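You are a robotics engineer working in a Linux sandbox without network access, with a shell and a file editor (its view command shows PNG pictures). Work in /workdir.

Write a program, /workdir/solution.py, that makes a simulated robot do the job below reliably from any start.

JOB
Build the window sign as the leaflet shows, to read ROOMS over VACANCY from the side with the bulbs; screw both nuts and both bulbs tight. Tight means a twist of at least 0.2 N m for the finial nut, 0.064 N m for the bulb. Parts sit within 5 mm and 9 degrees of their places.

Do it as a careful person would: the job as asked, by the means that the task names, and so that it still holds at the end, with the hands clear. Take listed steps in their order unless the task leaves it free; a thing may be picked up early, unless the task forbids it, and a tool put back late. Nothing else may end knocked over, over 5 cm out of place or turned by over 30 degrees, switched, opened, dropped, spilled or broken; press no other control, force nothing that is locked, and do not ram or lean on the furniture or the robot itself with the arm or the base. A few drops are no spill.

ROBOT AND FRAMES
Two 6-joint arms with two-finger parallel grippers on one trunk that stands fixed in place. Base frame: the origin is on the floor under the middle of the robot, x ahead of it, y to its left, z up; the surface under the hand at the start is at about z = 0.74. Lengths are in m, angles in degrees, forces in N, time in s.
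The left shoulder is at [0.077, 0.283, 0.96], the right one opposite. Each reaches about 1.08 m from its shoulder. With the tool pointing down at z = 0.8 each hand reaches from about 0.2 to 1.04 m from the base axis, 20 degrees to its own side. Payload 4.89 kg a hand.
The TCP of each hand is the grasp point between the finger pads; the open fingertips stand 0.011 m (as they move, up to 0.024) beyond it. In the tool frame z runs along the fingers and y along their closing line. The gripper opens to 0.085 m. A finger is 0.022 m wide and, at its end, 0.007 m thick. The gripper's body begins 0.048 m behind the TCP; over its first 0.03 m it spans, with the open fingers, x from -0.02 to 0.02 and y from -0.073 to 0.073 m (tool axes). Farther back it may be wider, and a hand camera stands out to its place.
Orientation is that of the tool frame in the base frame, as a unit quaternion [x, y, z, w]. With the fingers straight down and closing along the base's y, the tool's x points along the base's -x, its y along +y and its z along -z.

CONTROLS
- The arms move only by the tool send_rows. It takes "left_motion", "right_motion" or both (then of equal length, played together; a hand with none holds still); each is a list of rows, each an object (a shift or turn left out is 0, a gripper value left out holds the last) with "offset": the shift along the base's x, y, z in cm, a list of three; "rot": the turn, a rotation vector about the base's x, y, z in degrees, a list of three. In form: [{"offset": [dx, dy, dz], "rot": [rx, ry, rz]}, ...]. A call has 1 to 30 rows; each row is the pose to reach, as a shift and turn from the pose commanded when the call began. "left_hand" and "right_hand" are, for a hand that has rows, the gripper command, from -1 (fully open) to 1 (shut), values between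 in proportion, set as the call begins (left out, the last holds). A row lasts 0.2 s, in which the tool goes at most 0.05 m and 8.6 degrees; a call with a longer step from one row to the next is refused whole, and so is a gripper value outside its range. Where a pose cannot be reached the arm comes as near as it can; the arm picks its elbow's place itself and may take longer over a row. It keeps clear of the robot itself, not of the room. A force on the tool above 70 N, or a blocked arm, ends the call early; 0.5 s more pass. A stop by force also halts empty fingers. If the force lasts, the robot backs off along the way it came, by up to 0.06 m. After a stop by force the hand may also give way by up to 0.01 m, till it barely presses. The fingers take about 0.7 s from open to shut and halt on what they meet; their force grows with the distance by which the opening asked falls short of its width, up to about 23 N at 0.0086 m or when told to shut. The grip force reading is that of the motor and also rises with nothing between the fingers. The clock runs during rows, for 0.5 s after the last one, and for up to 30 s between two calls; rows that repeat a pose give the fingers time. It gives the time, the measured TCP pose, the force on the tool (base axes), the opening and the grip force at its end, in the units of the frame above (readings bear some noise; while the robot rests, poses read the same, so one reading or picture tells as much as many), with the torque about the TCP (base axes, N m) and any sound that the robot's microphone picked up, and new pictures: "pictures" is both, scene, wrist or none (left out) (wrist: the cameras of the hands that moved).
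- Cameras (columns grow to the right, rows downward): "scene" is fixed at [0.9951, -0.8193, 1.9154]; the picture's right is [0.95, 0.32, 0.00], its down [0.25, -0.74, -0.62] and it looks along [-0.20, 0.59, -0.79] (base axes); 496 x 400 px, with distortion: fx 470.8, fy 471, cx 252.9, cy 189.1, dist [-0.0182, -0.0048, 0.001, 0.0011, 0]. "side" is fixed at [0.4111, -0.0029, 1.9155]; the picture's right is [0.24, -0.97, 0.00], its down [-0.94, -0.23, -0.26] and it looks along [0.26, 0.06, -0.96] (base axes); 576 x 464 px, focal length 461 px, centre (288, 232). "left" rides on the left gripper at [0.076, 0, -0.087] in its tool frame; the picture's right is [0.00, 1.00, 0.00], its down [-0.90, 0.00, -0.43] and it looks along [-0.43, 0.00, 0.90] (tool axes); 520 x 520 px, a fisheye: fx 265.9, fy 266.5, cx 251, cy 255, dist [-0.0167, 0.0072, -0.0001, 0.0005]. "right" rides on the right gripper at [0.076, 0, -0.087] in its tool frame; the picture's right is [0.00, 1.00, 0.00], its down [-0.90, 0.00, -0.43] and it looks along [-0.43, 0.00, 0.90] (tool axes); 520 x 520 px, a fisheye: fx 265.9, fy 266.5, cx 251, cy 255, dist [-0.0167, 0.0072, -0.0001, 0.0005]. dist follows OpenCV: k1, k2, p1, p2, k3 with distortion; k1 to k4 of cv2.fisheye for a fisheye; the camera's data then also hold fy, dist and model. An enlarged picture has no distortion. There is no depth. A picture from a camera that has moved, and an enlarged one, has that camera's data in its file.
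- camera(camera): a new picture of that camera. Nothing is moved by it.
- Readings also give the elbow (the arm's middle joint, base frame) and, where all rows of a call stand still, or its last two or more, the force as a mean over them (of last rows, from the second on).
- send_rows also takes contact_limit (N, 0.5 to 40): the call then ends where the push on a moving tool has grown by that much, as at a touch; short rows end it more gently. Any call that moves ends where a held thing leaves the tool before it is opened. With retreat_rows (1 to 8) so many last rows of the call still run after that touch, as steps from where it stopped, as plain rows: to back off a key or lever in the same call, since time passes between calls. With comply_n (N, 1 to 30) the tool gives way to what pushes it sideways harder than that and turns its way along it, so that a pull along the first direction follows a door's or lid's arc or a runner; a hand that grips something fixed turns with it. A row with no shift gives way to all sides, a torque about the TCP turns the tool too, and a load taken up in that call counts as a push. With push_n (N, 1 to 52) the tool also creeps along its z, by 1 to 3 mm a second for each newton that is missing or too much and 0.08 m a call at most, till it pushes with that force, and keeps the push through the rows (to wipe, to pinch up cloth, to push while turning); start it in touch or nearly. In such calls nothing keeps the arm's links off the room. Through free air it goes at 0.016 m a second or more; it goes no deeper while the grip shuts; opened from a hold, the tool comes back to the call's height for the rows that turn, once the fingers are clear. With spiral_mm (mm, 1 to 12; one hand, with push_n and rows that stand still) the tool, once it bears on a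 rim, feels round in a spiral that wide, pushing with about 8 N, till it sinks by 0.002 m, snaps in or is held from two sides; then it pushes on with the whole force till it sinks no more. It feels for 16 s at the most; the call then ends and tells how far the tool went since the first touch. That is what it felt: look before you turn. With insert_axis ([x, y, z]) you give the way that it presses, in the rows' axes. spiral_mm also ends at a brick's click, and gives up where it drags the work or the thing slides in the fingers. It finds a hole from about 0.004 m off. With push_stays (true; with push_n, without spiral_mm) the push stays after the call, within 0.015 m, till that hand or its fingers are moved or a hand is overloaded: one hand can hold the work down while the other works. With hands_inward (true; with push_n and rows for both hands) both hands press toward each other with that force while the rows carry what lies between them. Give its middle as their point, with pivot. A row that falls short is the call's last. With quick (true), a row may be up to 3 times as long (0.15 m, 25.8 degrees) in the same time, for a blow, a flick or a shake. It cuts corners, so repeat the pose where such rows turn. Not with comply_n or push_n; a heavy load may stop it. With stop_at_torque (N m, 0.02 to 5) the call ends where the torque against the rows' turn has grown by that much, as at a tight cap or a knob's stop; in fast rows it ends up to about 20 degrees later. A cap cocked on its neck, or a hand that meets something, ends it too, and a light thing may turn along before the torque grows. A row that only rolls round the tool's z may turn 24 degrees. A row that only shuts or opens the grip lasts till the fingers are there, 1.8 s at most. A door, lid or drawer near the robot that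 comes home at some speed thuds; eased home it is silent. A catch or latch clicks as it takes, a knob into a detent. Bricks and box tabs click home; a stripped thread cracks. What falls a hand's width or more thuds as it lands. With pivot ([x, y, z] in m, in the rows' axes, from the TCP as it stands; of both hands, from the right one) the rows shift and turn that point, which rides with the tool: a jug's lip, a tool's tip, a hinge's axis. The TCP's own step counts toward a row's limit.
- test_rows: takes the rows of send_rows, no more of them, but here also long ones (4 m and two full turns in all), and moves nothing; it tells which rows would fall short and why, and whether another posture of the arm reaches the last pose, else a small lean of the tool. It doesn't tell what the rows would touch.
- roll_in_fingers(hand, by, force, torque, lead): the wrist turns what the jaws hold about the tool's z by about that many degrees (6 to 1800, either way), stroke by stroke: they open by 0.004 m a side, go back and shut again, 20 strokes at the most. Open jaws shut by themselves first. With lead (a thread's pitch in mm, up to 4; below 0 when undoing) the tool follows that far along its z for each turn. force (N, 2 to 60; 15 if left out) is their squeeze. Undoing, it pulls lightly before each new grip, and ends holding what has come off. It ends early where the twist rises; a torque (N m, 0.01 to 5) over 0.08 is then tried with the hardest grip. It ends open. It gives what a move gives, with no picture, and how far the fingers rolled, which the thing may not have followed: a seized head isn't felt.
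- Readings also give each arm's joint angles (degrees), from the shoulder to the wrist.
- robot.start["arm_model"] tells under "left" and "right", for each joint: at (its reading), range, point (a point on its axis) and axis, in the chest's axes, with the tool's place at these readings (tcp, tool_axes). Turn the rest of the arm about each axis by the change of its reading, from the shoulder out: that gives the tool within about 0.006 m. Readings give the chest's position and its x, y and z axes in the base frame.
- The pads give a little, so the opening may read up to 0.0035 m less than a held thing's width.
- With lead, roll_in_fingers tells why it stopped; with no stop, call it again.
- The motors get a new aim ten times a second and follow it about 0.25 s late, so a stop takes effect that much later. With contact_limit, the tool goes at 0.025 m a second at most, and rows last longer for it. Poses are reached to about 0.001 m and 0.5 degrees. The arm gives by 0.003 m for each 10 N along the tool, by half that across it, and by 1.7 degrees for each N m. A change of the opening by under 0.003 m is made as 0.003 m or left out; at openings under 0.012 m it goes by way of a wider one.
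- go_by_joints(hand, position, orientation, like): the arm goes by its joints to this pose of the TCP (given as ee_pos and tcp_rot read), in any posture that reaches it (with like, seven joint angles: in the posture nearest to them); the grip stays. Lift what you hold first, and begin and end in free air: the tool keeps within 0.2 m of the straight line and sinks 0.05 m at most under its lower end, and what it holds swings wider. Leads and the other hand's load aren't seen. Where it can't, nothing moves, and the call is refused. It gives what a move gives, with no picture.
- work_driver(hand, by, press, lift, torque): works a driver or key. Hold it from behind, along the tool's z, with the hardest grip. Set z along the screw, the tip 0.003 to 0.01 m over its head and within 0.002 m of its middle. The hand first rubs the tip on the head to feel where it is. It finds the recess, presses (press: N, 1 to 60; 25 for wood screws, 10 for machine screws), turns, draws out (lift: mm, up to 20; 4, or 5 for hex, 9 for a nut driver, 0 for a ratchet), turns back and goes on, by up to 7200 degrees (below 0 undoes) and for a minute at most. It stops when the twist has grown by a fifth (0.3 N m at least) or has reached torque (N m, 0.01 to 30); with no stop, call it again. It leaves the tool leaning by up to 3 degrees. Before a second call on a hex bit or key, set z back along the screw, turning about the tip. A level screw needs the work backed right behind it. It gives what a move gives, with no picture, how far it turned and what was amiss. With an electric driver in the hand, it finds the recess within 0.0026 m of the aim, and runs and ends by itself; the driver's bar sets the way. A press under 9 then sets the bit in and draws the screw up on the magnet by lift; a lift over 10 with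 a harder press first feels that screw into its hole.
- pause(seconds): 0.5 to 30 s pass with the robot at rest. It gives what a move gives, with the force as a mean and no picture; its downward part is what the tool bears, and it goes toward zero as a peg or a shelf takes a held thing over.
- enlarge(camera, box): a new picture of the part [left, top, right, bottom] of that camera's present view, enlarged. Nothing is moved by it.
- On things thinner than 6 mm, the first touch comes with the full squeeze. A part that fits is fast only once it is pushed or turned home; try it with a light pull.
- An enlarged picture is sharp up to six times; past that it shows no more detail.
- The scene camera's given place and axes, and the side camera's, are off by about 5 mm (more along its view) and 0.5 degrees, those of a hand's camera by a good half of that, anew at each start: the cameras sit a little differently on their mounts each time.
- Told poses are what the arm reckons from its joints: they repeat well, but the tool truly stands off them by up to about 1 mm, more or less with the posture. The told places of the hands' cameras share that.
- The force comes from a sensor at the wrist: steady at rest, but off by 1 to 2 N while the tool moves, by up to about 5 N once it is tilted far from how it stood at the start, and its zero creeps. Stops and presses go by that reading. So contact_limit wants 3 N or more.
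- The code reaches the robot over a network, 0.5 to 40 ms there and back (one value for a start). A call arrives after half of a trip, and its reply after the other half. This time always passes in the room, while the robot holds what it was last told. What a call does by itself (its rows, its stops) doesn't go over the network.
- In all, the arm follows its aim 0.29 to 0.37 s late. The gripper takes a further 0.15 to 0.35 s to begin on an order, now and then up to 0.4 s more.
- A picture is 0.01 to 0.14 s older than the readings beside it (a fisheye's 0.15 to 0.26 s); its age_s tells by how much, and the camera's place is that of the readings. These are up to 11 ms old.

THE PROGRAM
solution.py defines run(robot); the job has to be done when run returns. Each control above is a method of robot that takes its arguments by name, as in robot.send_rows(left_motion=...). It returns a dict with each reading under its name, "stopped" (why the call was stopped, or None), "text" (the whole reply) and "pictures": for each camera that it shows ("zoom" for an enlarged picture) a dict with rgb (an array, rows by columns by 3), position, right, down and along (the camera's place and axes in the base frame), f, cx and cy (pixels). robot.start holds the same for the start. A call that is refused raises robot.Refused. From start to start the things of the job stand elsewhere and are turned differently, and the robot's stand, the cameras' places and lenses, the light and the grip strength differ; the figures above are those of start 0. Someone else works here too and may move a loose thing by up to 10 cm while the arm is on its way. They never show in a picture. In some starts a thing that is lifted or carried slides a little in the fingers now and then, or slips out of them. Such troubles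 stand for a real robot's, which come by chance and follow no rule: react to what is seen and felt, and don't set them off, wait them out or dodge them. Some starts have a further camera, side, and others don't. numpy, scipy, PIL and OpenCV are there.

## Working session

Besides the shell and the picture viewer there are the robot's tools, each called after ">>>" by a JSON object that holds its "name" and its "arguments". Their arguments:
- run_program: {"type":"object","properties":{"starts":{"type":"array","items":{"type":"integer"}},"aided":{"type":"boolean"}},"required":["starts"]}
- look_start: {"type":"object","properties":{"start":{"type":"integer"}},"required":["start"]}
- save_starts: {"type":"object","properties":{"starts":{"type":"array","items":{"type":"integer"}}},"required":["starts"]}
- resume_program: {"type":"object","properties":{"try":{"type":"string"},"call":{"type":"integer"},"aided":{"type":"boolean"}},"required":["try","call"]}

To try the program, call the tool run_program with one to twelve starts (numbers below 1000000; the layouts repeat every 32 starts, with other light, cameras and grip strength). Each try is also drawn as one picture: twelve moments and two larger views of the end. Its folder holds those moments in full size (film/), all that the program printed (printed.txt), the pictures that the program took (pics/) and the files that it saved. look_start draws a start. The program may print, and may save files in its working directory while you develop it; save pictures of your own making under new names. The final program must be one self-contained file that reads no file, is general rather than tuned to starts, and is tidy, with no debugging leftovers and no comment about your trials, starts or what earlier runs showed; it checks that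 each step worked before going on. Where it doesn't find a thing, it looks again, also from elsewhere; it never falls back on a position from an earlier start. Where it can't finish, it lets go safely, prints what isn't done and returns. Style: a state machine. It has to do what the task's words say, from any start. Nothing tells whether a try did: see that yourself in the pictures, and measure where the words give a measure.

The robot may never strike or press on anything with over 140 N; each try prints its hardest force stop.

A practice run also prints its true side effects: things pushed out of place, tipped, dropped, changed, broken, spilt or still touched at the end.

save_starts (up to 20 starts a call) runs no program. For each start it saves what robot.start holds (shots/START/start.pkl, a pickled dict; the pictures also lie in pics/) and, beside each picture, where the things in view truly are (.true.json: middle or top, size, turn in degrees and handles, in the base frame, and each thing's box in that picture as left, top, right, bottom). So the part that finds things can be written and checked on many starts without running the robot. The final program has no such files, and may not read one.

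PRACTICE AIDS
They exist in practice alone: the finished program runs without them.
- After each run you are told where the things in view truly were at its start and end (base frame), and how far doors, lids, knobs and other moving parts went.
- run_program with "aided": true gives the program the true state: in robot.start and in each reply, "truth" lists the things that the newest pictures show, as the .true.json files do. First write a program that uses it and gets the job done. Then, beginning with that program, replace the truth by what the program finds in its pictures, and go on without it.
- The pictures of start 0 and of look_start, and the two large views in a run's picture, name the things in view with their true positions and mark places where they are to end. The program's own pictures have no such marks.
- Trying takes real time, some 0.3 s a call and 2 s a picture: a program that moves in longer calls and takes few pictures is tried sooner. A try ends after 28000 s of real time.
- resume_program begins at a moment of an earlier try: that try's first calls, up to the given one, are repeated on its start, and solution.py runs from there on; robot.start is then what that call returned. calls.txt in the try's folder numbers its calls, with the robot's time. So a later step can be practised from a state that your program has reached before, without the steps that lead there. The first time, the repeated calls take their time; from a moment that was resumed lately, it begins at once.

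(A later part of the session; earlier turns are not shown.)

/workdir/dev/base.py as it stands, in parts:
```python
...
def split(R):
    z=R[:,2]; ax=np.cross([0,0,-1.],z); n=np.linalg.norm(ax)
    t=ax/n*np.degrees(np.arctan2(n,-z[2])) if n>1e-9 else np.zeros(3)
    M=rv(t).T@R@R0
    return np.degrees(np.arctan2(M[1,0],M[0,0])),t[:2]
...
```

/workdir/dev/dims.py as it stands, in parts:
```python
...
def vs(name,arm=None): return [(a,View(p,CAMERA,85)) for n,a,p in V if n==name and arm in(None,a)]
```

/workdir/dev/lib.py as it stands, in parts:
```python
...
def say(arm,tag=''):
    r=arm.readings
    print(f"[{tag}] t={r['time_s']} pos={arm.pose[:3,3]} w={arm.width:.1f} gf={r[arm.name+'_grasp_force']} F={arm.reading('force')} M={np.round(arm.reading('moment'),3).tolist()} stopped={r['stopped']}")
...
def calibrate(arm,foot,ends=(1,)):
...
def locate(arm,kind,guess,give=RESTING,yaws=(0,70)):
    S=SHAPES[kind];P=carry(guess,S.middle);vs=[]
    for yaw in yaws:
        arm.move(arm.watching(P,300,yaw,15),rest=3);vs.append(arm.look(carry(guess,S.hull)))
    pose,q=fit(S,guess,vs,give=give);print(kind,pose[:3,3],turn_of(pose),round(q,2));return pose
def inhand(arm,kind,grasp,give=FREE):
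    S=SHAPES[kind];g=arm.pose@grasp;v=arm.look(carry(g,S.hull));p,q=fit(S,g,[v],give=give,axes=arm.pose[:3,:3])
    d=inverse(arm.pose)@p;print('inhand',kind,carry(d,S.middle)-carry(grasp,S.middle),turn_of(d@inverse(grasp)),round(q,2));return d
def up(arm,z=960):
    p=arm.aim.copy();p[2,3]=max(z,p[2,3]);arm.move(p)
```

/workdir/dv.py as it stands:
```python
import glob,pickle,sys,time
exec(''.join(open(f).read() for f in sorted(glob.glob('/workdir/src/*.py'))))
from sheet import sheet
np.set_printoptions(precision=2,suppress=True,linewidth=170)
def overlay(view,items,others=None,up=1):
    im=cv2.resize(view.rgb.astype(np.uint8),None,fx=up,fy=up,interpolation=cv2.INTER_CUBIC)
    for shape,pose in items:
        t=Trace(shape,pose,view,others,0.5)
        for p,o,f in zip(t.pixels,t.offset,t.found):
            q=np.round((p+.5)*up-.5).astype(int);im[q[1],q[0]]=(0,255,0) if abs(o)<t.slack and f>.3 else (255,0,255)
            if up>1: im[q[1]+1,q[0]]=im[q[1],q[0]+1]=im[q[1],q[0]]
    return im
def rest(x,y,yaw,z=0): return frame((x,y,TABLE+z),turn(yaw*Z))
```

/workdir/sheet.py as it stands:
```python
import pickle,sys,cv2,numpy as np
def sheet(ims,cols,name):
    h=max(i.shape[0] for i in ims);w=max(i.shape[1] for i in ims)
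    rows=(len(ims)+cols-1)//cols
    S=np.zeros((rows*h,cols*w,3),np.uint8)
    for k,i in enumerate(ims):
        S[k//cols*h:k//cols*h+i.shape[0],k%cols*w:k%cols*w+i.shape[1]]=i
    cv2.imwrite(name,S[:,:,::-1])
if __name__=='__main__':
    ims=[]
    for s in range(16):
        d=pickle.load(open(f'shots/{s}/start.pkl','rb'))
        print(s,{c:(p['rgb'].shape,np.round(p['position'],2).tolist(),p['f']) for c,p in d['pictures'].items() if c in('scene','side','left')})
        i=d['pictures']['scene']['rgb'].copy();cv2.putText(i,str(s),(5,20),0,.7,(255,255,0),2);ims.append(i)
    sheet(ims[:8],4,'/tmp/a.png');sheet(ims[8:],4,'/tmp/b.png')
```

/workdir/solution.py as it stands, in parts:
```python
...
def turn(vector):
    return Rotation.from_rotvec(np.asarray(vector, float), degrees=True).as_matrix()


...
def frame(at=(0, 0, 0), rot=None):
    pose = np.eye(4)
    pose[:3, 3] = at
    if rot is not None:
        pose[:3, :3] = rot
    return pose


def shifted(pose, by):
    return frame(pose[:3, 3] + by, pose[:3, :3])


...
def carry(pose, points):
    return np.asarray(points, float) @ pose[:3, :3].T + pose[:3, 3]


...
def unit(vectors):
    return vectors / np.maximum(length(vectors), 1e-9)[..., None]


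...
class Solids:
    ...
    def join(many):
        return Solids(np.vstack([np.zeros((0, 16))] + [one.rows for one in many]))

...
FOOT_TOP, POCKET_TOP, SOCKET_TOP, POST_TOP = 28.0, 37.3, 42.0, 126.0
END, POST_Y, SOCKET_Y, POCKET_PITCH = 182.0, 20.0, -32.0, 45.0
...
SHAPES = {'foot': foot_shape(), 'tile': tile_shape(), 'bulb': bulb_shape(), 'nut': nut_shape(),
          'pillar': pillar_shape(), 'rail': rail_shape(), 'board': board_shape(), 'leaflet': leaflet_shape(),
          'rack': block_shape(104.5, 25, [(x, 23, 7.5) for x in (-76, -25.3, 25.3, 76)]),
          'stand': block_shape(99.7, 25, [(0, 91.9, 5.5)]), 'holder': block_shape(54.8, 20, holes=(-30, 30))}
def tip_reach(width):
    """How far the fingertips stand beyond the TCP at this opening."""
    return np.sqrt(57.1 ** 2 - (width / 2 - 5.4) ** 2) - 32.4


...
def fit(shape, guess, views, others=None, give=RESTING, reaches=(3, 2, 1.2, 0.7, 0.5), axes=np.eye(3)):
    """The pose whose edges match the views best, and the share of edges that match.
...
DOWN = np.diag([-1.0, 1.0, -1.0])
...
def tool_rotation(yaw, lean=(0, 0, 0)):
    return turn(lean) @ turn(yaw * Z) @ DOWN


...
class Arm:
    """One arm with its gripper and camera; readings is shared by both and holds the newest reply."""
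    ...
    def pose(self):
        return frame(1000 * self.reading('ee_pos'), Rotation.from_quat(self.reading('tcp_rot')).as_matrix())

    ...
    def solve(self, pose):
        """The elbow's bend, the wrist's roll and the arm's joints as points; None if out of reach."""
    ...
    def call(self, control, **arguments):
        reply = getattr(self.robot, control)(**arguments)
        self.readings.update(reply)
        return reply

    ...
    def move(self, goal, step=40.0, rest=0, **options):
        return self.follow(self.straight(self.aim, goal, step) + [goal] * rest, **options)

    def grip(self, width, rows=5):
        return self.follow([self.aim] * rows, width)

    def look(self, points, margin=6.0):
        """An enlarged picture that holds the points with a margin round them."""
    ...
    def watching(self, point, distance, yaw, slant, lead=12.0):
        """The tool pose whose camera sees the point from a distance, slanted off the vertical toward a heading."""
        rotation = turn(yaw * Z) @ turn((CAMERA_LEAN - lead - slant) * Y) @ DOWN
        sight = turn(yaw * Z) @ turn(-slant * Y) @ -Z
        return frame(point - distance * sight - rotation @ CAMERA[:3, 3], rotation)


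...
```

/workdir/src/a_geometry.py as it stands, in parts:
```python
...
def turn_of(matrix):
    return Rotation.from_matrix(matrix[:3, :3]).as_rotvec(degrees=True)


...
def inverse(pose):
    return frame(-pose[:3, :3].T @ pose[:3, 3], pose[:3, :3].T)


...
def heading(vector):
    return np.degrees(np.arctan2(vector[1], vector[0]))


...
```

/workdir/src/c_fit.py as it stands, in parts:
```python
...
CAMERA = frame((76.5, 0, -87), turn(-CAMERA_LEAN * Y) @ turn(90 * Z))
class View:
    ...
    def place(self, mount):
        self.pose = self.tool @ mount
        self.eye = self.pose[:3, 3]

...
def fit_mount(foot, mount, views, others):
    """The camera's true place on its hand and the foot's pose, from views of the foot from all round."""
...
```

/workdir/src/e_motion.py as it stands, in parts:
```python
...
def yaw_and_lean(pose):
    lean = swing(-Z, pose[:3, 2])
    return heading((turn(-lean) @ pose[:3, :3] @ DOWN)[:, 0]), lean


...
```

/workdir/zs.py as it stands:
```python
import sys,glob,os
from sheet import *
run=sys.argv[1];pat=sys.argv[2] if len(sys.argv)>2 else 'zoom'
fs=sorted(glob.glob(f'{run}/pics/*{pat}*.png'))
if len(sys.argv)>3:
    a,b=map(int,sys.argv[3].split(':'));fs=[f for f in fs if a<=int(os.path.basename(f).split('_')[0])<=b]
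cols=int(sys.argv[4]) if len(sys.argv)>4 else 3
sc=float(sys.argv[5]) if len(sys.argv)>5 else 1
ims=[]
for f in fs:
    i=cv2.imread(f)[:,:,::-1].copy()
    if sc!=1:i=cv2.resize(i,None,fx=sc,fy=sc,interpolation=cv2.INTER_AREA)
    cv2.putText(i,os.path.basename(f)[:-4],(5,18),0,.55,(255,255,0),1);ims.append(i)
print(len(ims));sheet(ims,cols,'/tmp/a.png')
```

>>> {"name": "run_program", "arguments": {"starts": [0]}}

```text
start 0: the program ran to its end; ended at 102 s after 50 calls; force stops 0; side effects: none; picture: runs/009_start0/film.png
truly, at the start (base frame, m): sign foot middle [0.77, 0.009, 0.803], turned -91.0 degrees; letter v tile middle [0.889, 0.152, 0.772], turned -180.0 degrees; letter a tile middle [0.652, 0.193, 0.772], turned -178.0 degrees; letter c tile middle [0.547, 0.409, 0.772], turned -43.0 degrees; letter a tile middle [0.898, 0.071, 0.772], turned 47.0 degrees; letter n tile middle [0.694, 0.534, 0.772], turned 112.0 degrees; letter c tile middle [0.691, 0.332, 0.772], turned 15.0 degrees; letter y tile middle [0.893, 0.348, 0.772], turned 38.0 degrees; top rail middle [0.531, -0.043, 0.75], turned -86.0 degrees; rooms board middle [0.846, -0.365, 0.786], turned -71.0 degrees; pillar middle [0.892, 0.019, 0.773], turned -93.0 degrees; pillar middle [0.676, 0.075, 0.773], turned -4.0 degrees; finial nut middle [0.873, -0.076, 0.754], turned 146.0 degrees; bulb middle [0.637, -0.055, 0.752], turned 144.0 degrees; finial nut middle [0.929, -0.144, 0.754], turned 90.0 degrees; bulb middle [0.648, -0.243, 0.752], turned -174.0 degrees
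truly, at the end (base frame, m): sign foot middle [0.773, 0.006, 0.803], turned -92.0 degrees; letter v tile middle [0.889, 0.152, 0.772], turned -180.0 degrees; letter a tile middle [0.652, 0.193, 0.772], turned -178.0 degrees; letter c tile middle [0.547, 0.409, 0.772], turned -43.0 degrees; letter a tile middle [0.898, 0.071, 0.772], turned 47.0 degrees; letter n tile middle [0.694, 0.534, 0.772], turned 112.0 degrees; letter c tile middle [0.691, 0.332, 0.772], turned 15.0 degrees; letter y tile middle [0.893, 0.348, 0.772], turned 38.0 degrees; top rail middle [0.531, -0.043, 0.75], turned -86.0 degrees; rooms board middle [0.846, -0.365, 0.786], turned -71.0 degrees; pillar middle [0.892, 0.019, 0.773], turned -93.0 degrees; pillar middle [0.676, 0.075, 0.773], turned -4.0 degrees; finial nut middle [0.873, -0.076, 0.754], turned 146.0 degrees; bulb middle [0.637, -0.055, 0.752], turned 144.0 degrees; finial nut middle [0.929, -0.144, 0.754], turned 90.0 degrees; bulb middle [0.734, -0.175, 0.8], turned 116.0 degrees
one
[open] t=62.7 pos=[ 721.6 -172.9  823.8] w=40.3 gf=0.2 F=[1.3 0.6 0.9] M=[-0.02, 0.27, -0.08] stopped=None
   TEXT: right joints allow a turn about the tool's z of: [160.0, -180.0]
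   TEXT: right joints allow a turn about the tool's z of: [160.0, -180.0]
bulb [ 733.75 -173.18  776.39] [-0.24 -0.01 -0.  ] 0.91
[top] t=79.3 pos=[ 736.  -173.1  825.4] w=40.3 gf=0.1 F=[-0.8  0.9  0.6] M=[-0.13, -0.12, -0.02] stopped=None
[rolled] t=94.1 pos=[ 732.3 -172.6  823.7] w=36.4 gf=0.0 F=[-1.8  2.9 -0.1] M=[-0.13, -0.08, 0.11] stopped=the twist at the wrist rose to the torque asked for
   TEXT: fingers rolled: 62.0 | strokes: 3 | stopped: the twist at the wrist rose to the torque asked for
{'stopped': 'the twist at the wrist rose to the torque asked for', 'time_s': 94.1, 'arm_model': {'left': {'at': [-6.98, 12.51, 0.0, 85.47, 98.06, 90.06, -7.02], 'range': [[-170.0, 170.0], [-95.0, 112.0], [0.0, 0.0], [2.0, 164.0], [-66.0, 273.0], [-170.0, 170.0], [-175.0, 175.0]], 'point': [[0.06, 0.42, 0.0], [0.0768, 0.283, 0.0], [0.0768, 0.283, 0.0], [0.1522, 0.4242, 0.4149], [0.5376, 0.4714, 0.3605], [0.553, 0.3454, 0.3605], [0.6524, 0.3576, 0.2606]], 'axis': [[0.0, 0.0, -1.0], [-0.1215, 0.9926, 0.0], [0.0, 0.0, 0.0], [-0.1215, 0.9926, 0.0], [0.1215, -0.9926, 0.0], [0.9926, 0.1215, 0.0014], [-0.0013, -0.0012, 1.0]], 'slides': [False, False, False, False, False, False, False], 'tcp': [0.6526, 0.3578, 0.1186], 'tool_axes': [[-1.0, 0.0007, -0.0013], [0.0007, 1.0, 0.0012], [0.0013, 0.0012, -1.0]]}, 'right': {'at': [0.89, 12.85, 0.0, 86.29, 99.12, 90.0, 0.92], 'range': [[-170.0, 170.0], [-95.0, 112.0], [0.0, 0.0], [2.0, 164.0], [-66.0, 273.0], [-170.0, 170.0], [-175.0, 175.0]], 'point': [[0.06, -0.42, 0.0], [0.0579, -0.282, 0.0], [0.0579, -0.282, 0.0], [0.1544, -0.4115, 0.4144], [0.5414, -0.4055, 0.3521], [0.5394, -0.2785, 0.3521], [0.6394, -0.277, 0.2521]], 'axis': [[0.0, 0.0, 1.0], [-0.0156, 0.9999, 0.0], [0.0, 0.0, 0.0], [-0.0156, 0.9999, 0.0], [0.0156, -0.9999, 0.0], [-0.9999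, -0.0156, 0.0002], [-0.0002, -0.0001, -1.0]], 'slides': [False, False, False, False, False, False, False], 'tcp': [0.6393, -0.277, 0.1101], 'tool_axes': [[-1.0, 0.0005, 0.0002], [0.0005, 1.0, -0.0001], [-0.0002, -0.0001, -1.0]]}}, 'stopped in row 4 (right hand)': "the force on the tool changed by as much as was asked; the commanded pose now lies on the row's line, as far along as the tool got", 'fingers rolled': 62.0, 'strokes': 3}
bulb [ 734.17 -174.3   773.08] [ 0.51 -0.11  0.  ] 0.49
[-1.26 -1.06 -8.97]
```

```bash
cd /workdir && cut -c1-400 runs/009_start0/printed.txt | head -32; python zs.py runs/009_start0 zoom 20:1000 4 0.7
```

```text
cal [770.46   8.17 739.99] -91.48348354189369 0.9318033753119455 [2.35 0.86 0.66]
bulb [ 647.75 -219.24  752.87] [89.88  4.03  4.03] 0.26
(np.float64(105.16453109268355), np.float64(-64.07992073520995), array([[ 666.81, -431.47,  937.98],
       [ 574.46, -408.73,  968.89],
       [ 542.42, -538.85,  968.89],
       [ 321.82, -484.52, 1288.34]]))
[at] t=46.5 pos=[ 651.3 -260.8  766.8] w=42.0 gf=0.0 F=[0.5 0.3 0.8] M=[0.03, 0.18, 0.14] stopped=None
[shut] t=48.6 pos=[ 651.3 -260.8  766.8] w=24.9 gf=22.7 F=[0.5 0.3 0.8] M=[0.04, 0.18, 0.12] stopped=None
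   TEXT: right joints allow a turn about the tool's z of: [110.0, -240.0]
[lifted] t=50.0 pos=[ 651.4 -261.2  917.4] w=24.9 gf=22.8 F=[ 0.1  0.2 -0.2] M=[0.14, 0.15, 0.08] stopped=None
   TEXT: right joints allow a turn about the tool's z of: [110.0, -240.0]
inhand bulb [ 0.34 -0.03  0.86] [-0.3   1.11  0.33] 0.55
[[  -0.69    0.      0.72  719.16]
 [  -0.      1.     -0.   -172.96]
 [  -0.72   -0.     -0.69  824.3 ]
 [   0.      0.      0.      1.  ]] (np.float64(111.72735761113903), np.float64(-8.826559277104177), array([[ 544.69, -172.06,  992.  ],
       [ 476.2 , -187.67,  920.83],
       [ 505.97, -318.32,  920.83],
       [ 339.42, -356.28, 1273.65]]))
[over] t=56.6 pos=[ 718.9 -173.1  836. ] w=24.9 gf=22.9 F=[1.2 0.7 1.1] M=[0.0, 0.3, -0.1] stopped=None
inhand bulb [-0.52 -0.    0.07] [-0.2   1.16  0.22] 0.54
[ 1.62 -0.29  0.05] 0.8048817357939865
err [  1.99  -0.29 -11.99] [ 0.02 -0.    1.  ]
[near] t=58.1 pos=[ 721.3 -173.3  827.5] w=24.9 gf=22.1 F=[0.7 1.  1.1] M=[-0.04, 0.24, -0.14] stopped=None
[in] t=59.4 pos=[ 721.  -173.   823.7] w=24.9 gf=22.6 F=[-0.3  0.7  1.6] M=[-0.02, 0.26, -0.06] stopped=stopped in row 4 (right hand): the force on the tool changed by as much as was asked; the commanded pose now lies on the row's line, as far along as the tool got
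   TEXT: right joints allow a turn about the tool's z of: [160.0, -180.0] | stopped in row 4 (right hand): the force on the tool changed by as much as was asked; the commanded pose now lies on the row's line, as far along as the tool got
depth [-0.    0.39 -0.35]
[paused] t=60.6 pos=[ 720.9 -173.1  823.8] w=24.9 gf=22.5 F=[0.5 0.7 1. ] M=[-0.04, 0.21, -0.09] stopped=None
[open] t=62.7 pos=[ 721.6 -172.9  823.8] w=40.3 gf=0.2 F=[1.3 0.6 0.9] M=[-0.02, 0.27, -0.08] stopped=None
   TEXT: right joints allow a turn about the tool's z of: [160.0, -180.0]
   TEXT: right joints allow a turn about the tool's z of: [160.0, -180.0]
bulb [ 733.75 -173.18  776.39] [-0.24 -0.01 -0.  ] 0.91
12
```

View /tmp/a.png

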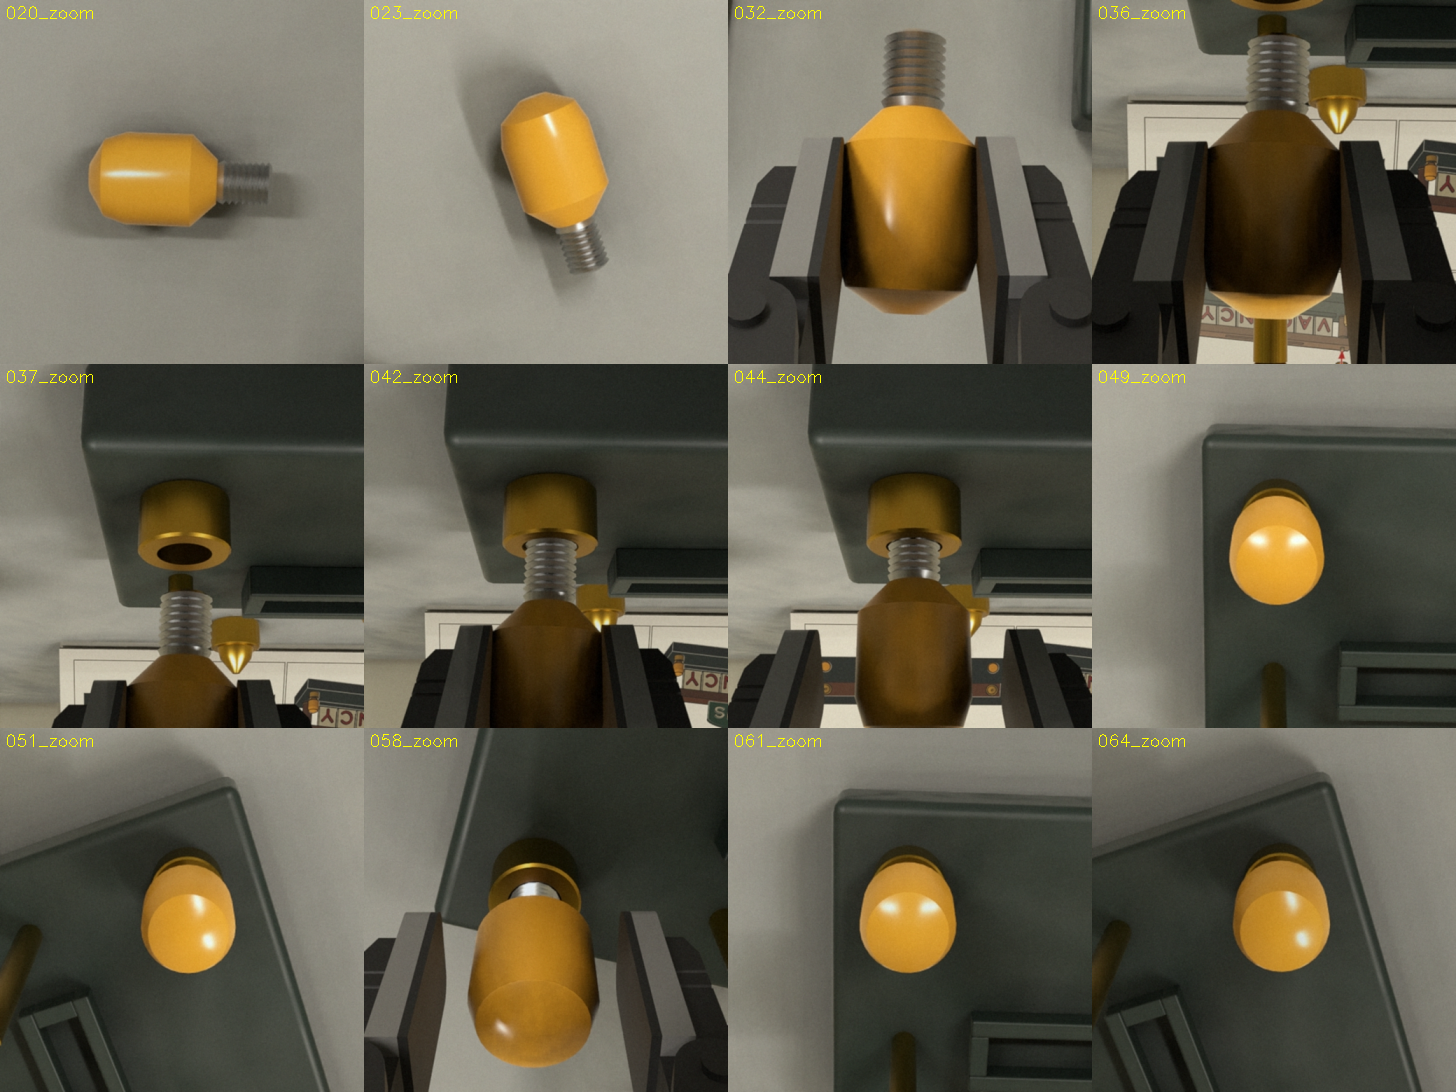

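```bash
cd /workdir && cat runs/009_start0/pics/020_zoom.json; echo; ls runs/009_start0/pics; cat >> dv.py <<'E'
import json,os
def loadpic(f):
    d=json.load(open(f[:-4]+'.json'));d['rgb']=cv2.imread(f)[:,:,::-1].copy();return d
E
cat > /tmp/t.py <<'E'
exec(open('dev/dims.py').read())
for arm in('right','left'):
    v=[x for a,x in vs('foot',arm)]
    print(arm,len(v))
    for x in v: print('   ',x.eye,yaw_and_lean(x.tool)[0].round(),yaw_and_lean(x.tool)[1],x.focal)
    f,m,q=fit_mount(rest(770,9,-91),CAMERA,v,None);print(f[:3,3],heading(f[:3,0]),m[:3,3]-CAMERA[:3,3],turn_of(m@inverse(CAMERA)),q)
    for sub in (v[::2],v[1::2]):
        for x in sub:x.place(CAMERA)
        f,m,q=fit_mount(rest(770,9,-91),CAMERA,sub,None);print(f[:3,3],heading(f[:3,0]),m[:3,3]-CAMERA[:3,3],turn_of(m@inverse(CAMERA)),q)
E
python /tmp/t.py
```

```text
{"position": [0.5731, -0.243, 1.0422], "right": [-0.0026, 1.0, 0.0005], "down": [0.8906, 0.0021, 0.4549], "along": [0.4549, 0.0016, -0.8906], "f": 1510.3, "cx": 266.1, "cy": 582.2, "age_s": 0.16}
000_left.json
000_left.png
000_right.json
000_right.png
000_scene.json
000_scene.png
000_side.json
000_side.png
003_zoom.json
003_zoom.png
006_zoom.json
006_zoom.png
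010_zoom.json
010_zoom.png
014_zoom.json
014_zoom.png
018_zoom.json
018_zoom.png
020_zoom.json
020_zoom.png
023_zoom.json
023_zoom.png
032_zoom.json
032_zoom.png
036_zoom.json
036_zoom.png
037_zoom.json
037_zoom.png
042_zoom.json
042_zoom.png
044_zoom.json
044_zoom.png
049_zoom.json
049_zoom.png
051_zoom.json
051_zoom.png
058_zoom.json
058_zoom.png
061_zoom.json
061_zoom.png
064_zoom.json
064_zoom.png
right 13
    [ 853.3  -72.2 1006.9] -135.0 [-11.64  11.67   0.  ] 822.8
    [ 764.6  -35.1 1007. ] -90.0 [-16.44   0.07   0.  ] 828.5
    [ 675.4  -72.5 1006.8] -45.0 [-11.45 -11.94   0.  ] 822.8
    [ 640.5 -160.1 1007.4] 0.0 [ -0.14 -16.3    0.  ] 822.8
    [ 677.3 -249.3 1005.8] 45.0 [ 11.98 -11.89   0.  ] 814.5
    [ 764.6 -285.5 1006.3] 90.0 [16.74 -0.29  0.  ] 822.1
    [ 854.1 -247.9 1007.5] 135.0 [11.39 11.67 -0.  ] 822.8
    [ 585.3  179.9 1005.4] 0.0 [ -0.16 -26.32   0.  ] 938.9
    [654.9   0.  986.7] 0.0 [ -0.45 -16.4    0.  ] 602.1
    [ 637.9   51.7 1005.9] 45.0 [ 18.73 -18.81   0.  ] 945.6
    [691.4 -88.6 987. ] 45.0 [ 11.56 -11.59   0.  ] 606.9
    [ 765.    -0.8 1004.9] 90.0 [26.45 -0.27  0.  ] 938.9
    [ 780.4 -124.   987.2] 90.0 [16.11  0.1  -0.  ] 603.4
[770.45   8.17 740.03] -91.43824067493992 [2.71 0.69 0.56] [-0.06  0.04  0.24] 0.8991383114132957
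[770.38   8.17 740.  ] -91.43031520942793 [2.84 0.94 0.76] [0.02 0.02 0.21] 0.9062548157442833
[770.46   8.19 740.03] -91.42870686651126 [2.7  0.63 0.32] [-0.09  0.05  0.27] 0.9100932855277105
left 6
    [ 765.5  303.5 1006.1] -90.0 [-16.27  -0.06   0.  ] 822.1
    [ 676.5  267.9 1004.8] -45.0 [-11.71 -11.95   0.  ] 822.1
    [ 640.7  179.3 1005.3] 0.0 [ -0.2  -16.43   0.  ] 822.8
    [ 676.9   90.8 1004.1] 45.0 [ 11.84 -11.82   0.  ] 822.1
    [ 765.1   54.8 1005.1] 90.0 [16.41 -0.28  0.  ] 822.1
    [ 853.3   90.9 1004.9] 135.0 [11.82 11.51 -0.  ] 822.1
[771.09   8.09 740.  ] -91.45026313658201 [ 0.52 -1.22  0.95] [-0.01  0.05  0.04] 0.919904253766775
[771.19   8.18 740.  ] -91.43430339457689 [ 0.65 -1.    1.26] [0.02 0.02 0.03] 0.9019165747924919
[771.13   8.07 740.  ] -91.42712161018257 [ 0.64 -1.21  0.76] [-0.01  0.03  0.05] 0.9517506640826966
```

```bash
cd /workdir && cat >> dev/lib.py <<'E'
def txt(arm):
    print('   TEXT:',' | '.join(l for l in arm.readings['text'].split('\n') if not l.startswith(('left_','right_','chest','time_s','right joints','left joints')))[:600])
def refoot(arm,foot,P,others=None,yaws=(0,70)):
    vs=[]
    for yaw in yaws:
        arm.move(arm.watching(P,300,yaw,15),rest=3);vs.append(arm.look(P,70))
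    f,q=fit(SHAPES['foot'],foot,vs,others,give=(5,5,.2,.01,.01,1));print('foot',f[:3,3],round(heading(f[:3,0]),2),round(q,2));return f
E
cat > dev/e6.py <<'E'
def run(robot):
    readings=dict(robot.start);L,R=[Arm(robot,n,readings) for n in('left','right')]
    L.move(frame((400,560,1100),DOWN))
    foot=calibrate(R,rest(770,9,-91))
    S=SHAPES['bulb']
    b=locate(R,'bulb',frame((648,-218,752.5),turn(6*Z)@turn(90*X)),give=(3,3,1,3,3,3))
    a=unit(b[:3,2]*(1,1,0));c=carry(b,(0,0,28))
    z=unit(-a-Z);x=unit(-a+Z);rot=np.c_[x,np.cross(z,x),z]
    pick=frame(c-(tip_reach(25)-4.5)*z,rot)
    R.move(shifted(pick,150*Z),width=42);R.move(shifted(pick,25*Z));R.move(pick,rest=2,contact_limit=8)
    R.grip(0)
    grasp=inverse(R.pose)@b
    R.move(shifted(pick,150*Z))
    grasp=inhand(R,'bulb',grasp,give=(3,.2,3,1,8,1))
    sock=carry(foot,(END,SOCKET_Y,SOCKET_TOP))
    best=None
    for yaw in range(0,360,10):
        tool=frame(sock,turn(yaw*Z))@inverse(grasp)
        s=R.solve(tool)
        if s is not None and (best is None or tool[0,2]>best[0,2]): best=tool
    tool=best
    R.move(shifted(tool,120*Z));R.move(shifted(tool,12*Z),rest=3)
    grasp2=inhand(R,'bulb',grasp,give=(3,.2,3,1,8,1))
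    tip=(R.pose@grasp2)[:3,3];print('err',sock-tip,(R.pose@grasp2)[:3,2])
    goal=shifted(R.aim,sock-tip-20*Z)
    R.move(shifted(goal,23*Z),rest=2);say(R,'near')
    R.move(goal,step=2,contact_limit=4);say(R,'in');print('depth',(R.pose@grasp2)[:3,3]-sock)
    R.call('pause',seconds=.6);say(R,'paused')
    R.grip(40);R.move(shifted(R.aim,-40*R.aim[:3,2]));up(R)
    b=locate(R,'bulb',frame(sock-5*Z),give=(.5,.5,5,5,5,1))
    top=frame(np.r_[b[:2,3],b[2,3]+24+tip_reach(25)],tool_rotation(90+heading(foot[:3,0])))
    R.move(shifted(top,120*Z),width=40);R.move(top,rest=2,contact_limit=8);say(R,'top')
    for k in range(8):
        R.call('roll_in_fingers',hand='right',by=360,force=15,torque=0.1,lead=2.0);R.aim=R.pose;say(R,'rolled');txt(R)
        v=R.look(sock+20*Z,30);b,q=fit(S,b,[v],give=(.5,.5,5,1,1,1));print('  bulb',b[:3,3]-sock,round(q,2))
        if readings['stopped'] and k>4:break
    up(R)
    b=locate(R,'bulb',b,give=(.5,.5,5,5,5,1));print(b[:3,3]-sock)
    refoot(R,foot,sock)
E
cat src/*.py dev/lib.py dev/e6.py > solution.py
```

```text
(no output)
```

>>> {"name": "run_program", "arguments": {"starts": [0]}}

```text
start 0: the program ran to its end; ended at 175 s after 61 calls; force stops 0; side effects: none; picture: runs/010_start0/film.png
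truly, at the start (base frame, m): sign foot middle [0.77, 0.009, 0.803], turned -91.0 degrees; letter v tile middle [0.889, 0.152, 0.772], turned -180.0 degrees; letter a tile middle [0.652, 0.193, 0.772], turned -178.0 degrees; letter c tile middle [0.547, 0.409, 0.772], turned -43.0 degrees; letter a tile middle [0.898, 0.071, 0.772], turned 47.0 degrees; letter n tile middle [0.694, 0.534, 0.772], turned 112.0 degrees; letter c tile middle [0.691, 0.332, 0.772], turned 15.0 degrees; letter y tile middle [0.893, 0.348, 0.772], turned 38.0 degrees; top rail middle [0.531, -0.043, 0.75], turned -86.0 degrees; rooms board middle [0.846, -0.365, 0.786], turned -71.0 degrees; pillar middle [0.892, 0.019, 0.773], turned -93.0 degrees; pillar middle [0.676, 0.075, 0.773], turned -4.0 degrees; finial nut middle [0.873, -0.076, 0.754], turned 146.0 degrees; bulb middle [0.637, -0.055, 0.752], turned 144.0 degrees; finial nut middle [0.929, -0.144, 0.754], turned 90.0 degrees; bulb middle [0.648, -0.243, 0.752], turned -174.0 degrees
truly, at the end (base frame, m): sign foot middle [0.774, 0.004, 0.803], turned -93.0 degrees; letter v tile middle [0.889, 0.152, 0.772], turned -180.0 degrees; letter a tile middle [0.652, 0.193, 0.772], turned -178.0 degrees; letter c tile middle [0.547, 0.409, 0.772], turned -43.0 degrees; letter a tile middle [0.898, 0.071, 0.772], turned 47.0 degrees; letter n tile middle [0.694, 0.534, 0.772], turned 112.0 degrees; letter c tile middle [0.691, 0.332, 0.772], turned 15.0 degrees; letter y tile middle [0.893, 0.348, 0.772], turned 38.0 degrees; top rail middle [0.531, -0.043, 0.75], turned -86.0 degrees; rooms board middle [0.846, -0.365, 0.786], turned -71.0 degrees; pillar middle [0.892, 0.019, 0.773], turned -93.0 degrees; pillar middle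 [0.676, 0.075, 0.773], turned -4.0 degrees; finial nut middle [0.873, -0.076, 0.754], turned 146.0 degrees; bulb middle [0.637, -0.055, 0.752], turned 144.0 degrees; finial nut middle [0.929, -0.144, 0.754], turned 90.0 degrees; bulb middle [0.733, -0.177, 0.8], turned 121.0 degrees
0.8 1.4] M=[-0.01, 0.33, -0.09] stopped=None
[in] t=59.3 pos=[ 718.4 -172.5  819. ] w=24.4 gf=22.8 F=[1.8 0.4 2.2] M=[-0.05, 0.31, -0.06] stopped=stopped in row 6 (right hand): the force on the tool changed by as much as was asked; the commanded pose now lies on the row's line, as far along as the tool got
depth [ 0.22  0.04 -4.31]
[paused] t=60.5 pos=[ 718.4 -172.5  819. ] w=24.4 gf=22.5 F=[1.6 0.6 1.4] M=[-0.05, 0.28, -0.08] stopped=None
bulb [ 733.39 -173.23  777.03] [-0.1   0.26 -0.  ] 0.92
[top] t=79.0 pos=[ 733.2 -173.7  825.4] w=40.3 gf=0.1 F=[-0.7  1.   0.7] M=[-0.14, -0.07, 0.0] stopped=None
[rolled] t=93.8 pos=[ 731.7 -172.7  825.2] w=37.2 gf=0.1 F=[-1.2  1.7 -0.3] M=[-0.1, 0.01, 0.04] stopped=the twist at the wrist rose to the torque asked for
   TEXT: fingers rolled: 62.0 | strokes: 3 | stopped: the twist at the wrist rose to the torque asked for
  bulb [-1.26 -0.31 -3.47] 0.48
[rolled] t=111.4 pos=[ 732.8 -171.8  825.9] w=57.1 gf=0.3 F=[-0.8  2.  -0.3] M=[-0.14, -0.1, 0.06] stopped=the twist at the wrist rose to the torque asked for
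   TEXT: fingers rolled: 1.0 | strokes: 2 | stopped: the twist at the wrist rose to the torque asked for
  bulb [-1.23 -0.28 -1.9 ] 0.42
[rolled] t=123.8 pos=[ 732.3 -171.9  825.7] w=36.1 gf=0.0 F=[-2.3  2.5 -0.6] M=[-0.14, -0.08, 0.07] stopped=the twist at the wrist rose to the torque asked for
   TEXT: fingers rolled: 1.0 | strokes: 2 | stopped: the twist at the wrist rose to the torque asked for
  bulb [-1.18 -0.3  -2.28] 0.31
[rolled] t=136.2 pos=[ 732.2 -171.7  825.5] w=36.1 gf=0.0 F=[-2.1  2.6 -0.1] M=[-0.18, -0.06, 0.06] stopped=the twist at the wrist rose to the torque asked for
   TEXT: fingers rolled: 1.0 | strokes: 2 | stopped: the twist at the wrist rose to the torque asked for
  bulb [-1.18 -0.33 -2.19] 0.29
[rolled] t=148.6 pos=[ 732.2 -171.4  825.4] w=36.1 gf=0.0 F=[-1.6  2.3 -1.1] M=[-0.14, 0.02, 0.06] stopped=the twist at the wrist rose to the torque asked for
   TEXT: fingers rolled: 0.0 | strokes: 2 | stopped: the twist at the wrist rose to the torque asked for
  bulb [-1.24 -0.39 -2.33] 0.32
[rolled] t=161.0 pos=[ 732.2 -171.3  825.6] w=36.1 gf=0.0 F=[-1.5  2.3 -0.4] M=[-0.15, -0.05, 0.07] stopped=the twist at the wrist rose to the torque asked for
   TEXT: fingers rolled: 1.0 | strokes: 2 | stopped: the twist at the wrist rose to the torque asked for
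  bulb [-1.29 -0.37 -2.25] 0.38
bulb [ 732.05 -172.33  779.19] [ 2.52  1.03 -0.  ] 0.19
[-1.69  0.62 -2.82]
foot [773.48   8.59 740.01] -92.6 0.2
```

```bash
cd /workdir && cut -c1-300 runs/010_start0/printed.txt
```

```text
cal [770.44   8.16 739.99] -91.48586020228376 0.9295899468056059 [2.29 0.91 0.73]
bulb [ 648.01 -218.66  752.79] [90.43  4.01  3.97] 0.21
inhand bulb [0.09 0.07 0.46] [ 0.04  0.66 -0.04] 0.66
inhand bulb [-0.91  0.04 -0.37] [-0.39 -0.35  0.39] 0.81
err [ -1.04  -0.33 -12.56] [-0.01 -0.01  1.  ]
[near] t=57.7 pos=[ 718.1 -172.7  826.8] w=24.4 gf=22.9 F=[1.3 0.8 1.4] M=[-0.01, 0.33, -0.09] stopped=None
[in] t=59.3 pos=[ 718.4 -172.5  819. ] w=24.4 gf=22.8 F=[1.8 0.4 2.2] M=[-0.05, 0.31, -0.06] stopped=stopped in row 6 (right hand): the force on the tool changed by as much as was asked; the commanded pose now lies on the row's line, as far along as the tool got
depth [ 0.22  0.04 -4.31]
[paused] t=60.5 pos=[ 718.4 -172.5  819. ] w=24.4 gf=22.5 F=[1.6 0.6 1.4] M=[-0.05, 0.28, -0.08] stopped=None
bulb [ 733.39 -173.23  777.03] [-0.1   0.26 -0.  ] 0.92
[top] t=79.0 pos=[ 733.2 -173.7  825.4] w=40.3 gf=0.1 F=[-0.7  1.   0.7] M=[-0.14, -0.07, 0.0] stopped=None
[rolled] t=93.8 pos=[ 731.7 -172.7  825.2] w=37.2 gf=0.1 F=[-1.2  1.7 -0.3] M=[-0.1, 0.01, 0.04] stopped=the twist at the wrist rose to the torque asked for
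   TEXT: fingers rolled: 62.0 | strokes: 3 | stopped: the twist at the wrist rose to the torque asked for
  bulb [-1.26 -0.31 -3.47] 0.48
[rolled] t=111.4 pos=[ 732.8 -171.8  825.9] w=57.1 gf=0.3 F=[-0.8  2.  -0.3] M=[-0.14, -0.1, 0.06] stopped=the twist at the wrist rose to the torque asked for
   TEXT: fingers rolled: 1.0 | strokes: 2 | stopped: the twist at the wrist rose to the torque asked for
  bulb [-1.23 -0.28 -1.9 ] 0.42
[rolled] t=123.8 pos=[ 732.3 -171.9  825.7] w=36.1 gf=0.0 F=[-2.3  2.5 -0.6] M=[-0.14, -0.08, 0.07] stopped=the twist at the wrist rose to the torque asked for
   TEXT: fingers rolled: 1.0 | strokes: 2 | stopped: the twist at the wrist rose to the torque asked for
  bulb [-1.18 -0.3  -2.28] 0.31
[rolled] t=136.2 pos=[ 732.2 -171.7  825.5] w=36.1 gf=0.0 F=[-2.1  2.6 -0.1] M=[-0.18, -0.06, 0.06] stopped=the twist at the wrist rose to the torque asked for
   TEXT: fingers rolled: 1.0 | strokes: 2 | stopped: the twist at the wrist rose to the torque asked for
  bulb [-1.18 -0.33 -2.19] 0.29
[rolled] t=148.6 pos=[ 732.2 -171.4  825.4] w=36.1 gf=0.0 F=[-1.6  2.3 -1.1] M=[-0.14, 0.02, 0.06] stopped=the twist at the wrist rose to the torque asked for
   TEXT: fingers rolled: 0.0 | strokes: 2 | stopped: the twist at the wrist rose to the torque asked for
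  bulb [-1.24 -0.39 -2.33] 0.32
[rolled] t=161.0 pos=[ 732.2 -171.3  825.6] w=36.1 gf=0.0 F=[-1.5  2.3 -0.4] M=[-0.15, -0.05, 0.07] stopped=the twist at the wrist rose to the torque asked for
   TEXT: fingers rolled: 1.0 | strokes: 2 | stopped: the twist at the wrist rose to the torque asked for
  bulb [-1.29 -0.37 -2.25] 0.38
bulb [ 732.05 -172.33  779.19] [ 2.52  1.03 -0.  ] 0.19
[-1.69  0.62 -2.82]
foot [773.48   8.59 740.01] -92.6 0.2
```

```bash
cd /workdir && python zs.py runs/010_start0 zoom 40:1000 4 0.7; sed -n 30,70p runs/010_start0/calls.txt | tr '\n' ';'
```

```text
12
30 59.3 s send_rows;31 60.5 s pause;32 62.5 s send_rows;33 63.6 s send_rows;34 64.8 s send_rows;35 67.3 s send_rows;36 67.3 s enlarge;37 70.4 s send_rows;38 70.5 s enlarge;39 73.2 s send_rows;40 79.0 s send_rows;41 93.8 s roll_in_fingers;42 93.8 s enlarge;43 111.4 s roll_in_fingers;44 111.4 s enlarge;45 123.8 s roll_in_fingers;46 123.8 s enlarge;47 136.2 s roll_in_fingers;48 136.2 s enlarge;49 148.6 s roll_in_fingers;50 148.6 s enlarge;51 161.0 s roll_in_fingers;52 161.0 s enlarge;53 162.5 s send_rows;54 166.0 s send_rows;55 166.0 s enlarge;56 169.1 s send_rows;57 169.2 s enlarge;58 172.3 s send_rows;59 172.3 s enlarge;60 175.4 s send_rows;61 175.4 s enlarge;
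```

View /tmp/a.png

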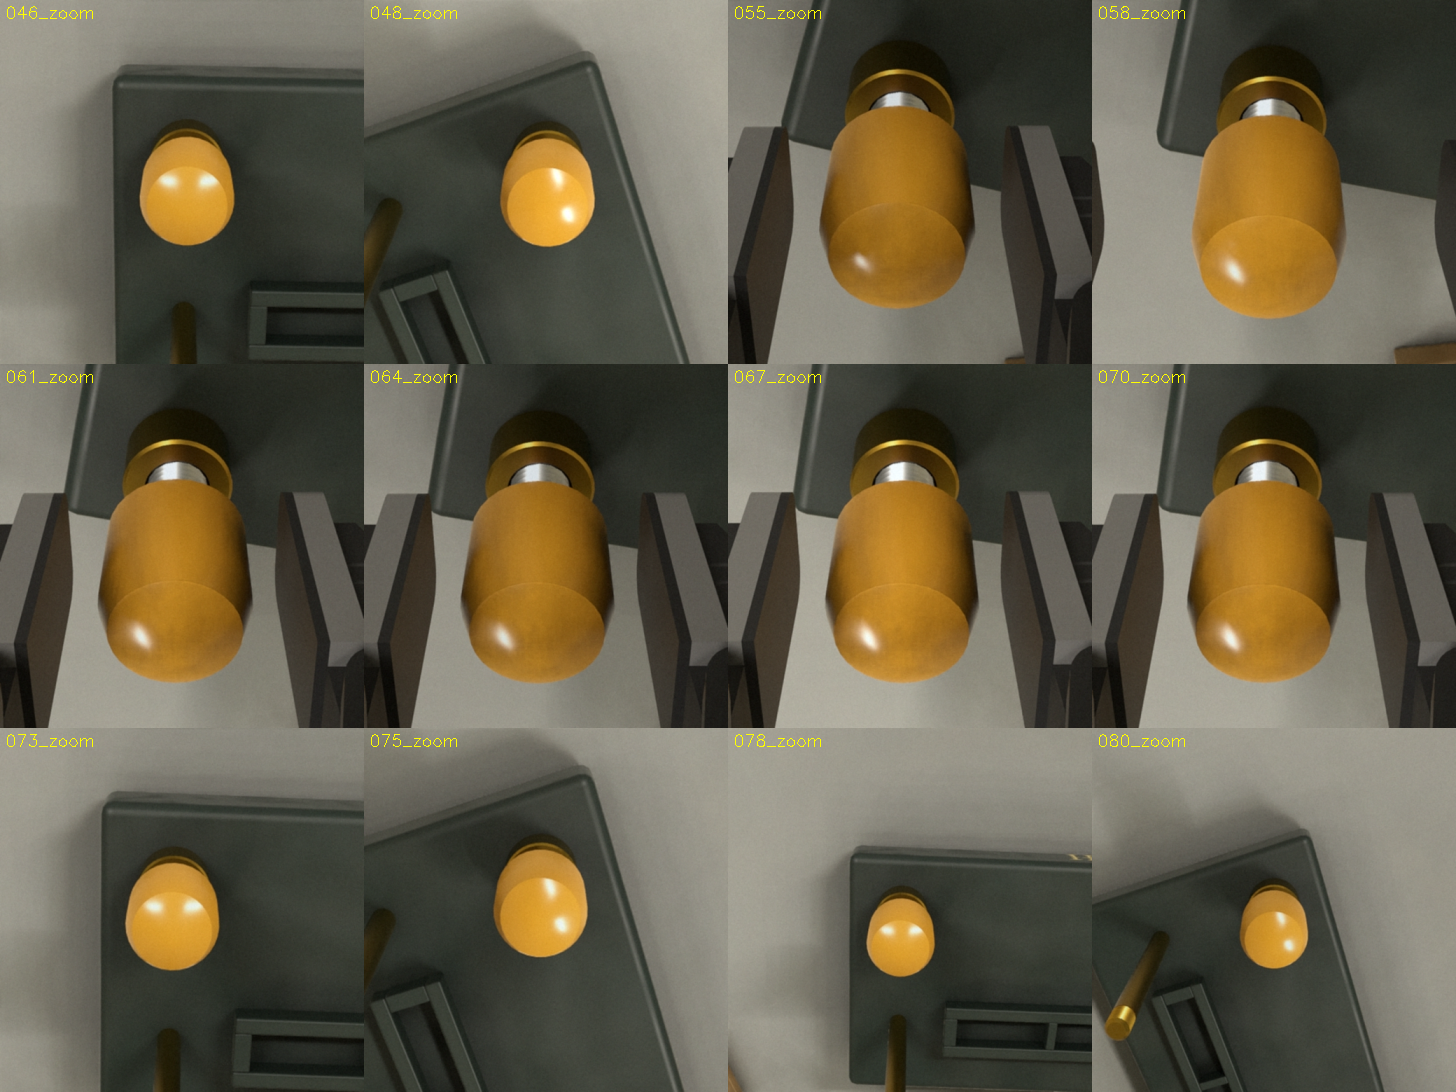

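```bash
cd /workdir && cat >> dev/lib.py <<'E'
def resumed(robot,s=0):
    st=pickle.load(open(f'/workdir/shots/{s}/start.pkl','rb'))
    for k in st:
        if k not in robot.start or k=='pictures': robot.start[k]=st[k]
    readings=dict(robot.start);return readings,*[Arm(robot,n,readings) for n in('left','right')]
E
cat > dev/e7.py <<'E'
def run(robot):
    readings,L,R=resumed(robot)
    R.mount=shifted(CAMERA,(2.5,.8,.7))@frame(rot=turn((0,0,.0)));R.mount[:3,:3]=turn((-.05,.04,.24))@CAMERA[:3,:3]
    S=SHAPES['bulb'];b=frame((733.39,-173.23,777.03));sock=np.array([733.7,-173,782])
    top=frame(np.r_[b[:2,3],b[2,3]+24+tip_reach(25)],tool_rotation(44))
    R.move(shifted(top,120*Z),width=40);R.move(shifted(top,20*Z));R.move(top,rest=2,contact_limit=8);say(R,'top')
    for k in range(30):
        R.call('roll_in_fingers',hand='right',by=90,force=15,torque=0.1,lead=2.0);R.aim=R.pose;say(R,'rolled');txt(R);print('yaw',yaw_and_lean(R.pose))
        stop=readings['stopped']
        R.move(frame(np.r_[b[:2,3],R.pose[2,3]],tool_rotation(44)),rest=2)
        if k%2 or stop: v=R.look(sock+20*Z,30);b2,q=fit(S,b,[v],give=(.3,.3,5,.3,.3,1));print('  bulb',b2[:3,3]-sock,round(q,2));b[2,3]=b2[2,3]
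        if stop:break
    up(R)
    b=locate(R,'bulb',b,give=(.5,.5,5,5,5,1));print(b[:3,3]-sock)
    refoot(R,rest(770.44,8.16,-91.48),sock)
E
cat src/*.py dev/lib.py dev/e7.py > solution.py
```

```text
(no output)
```

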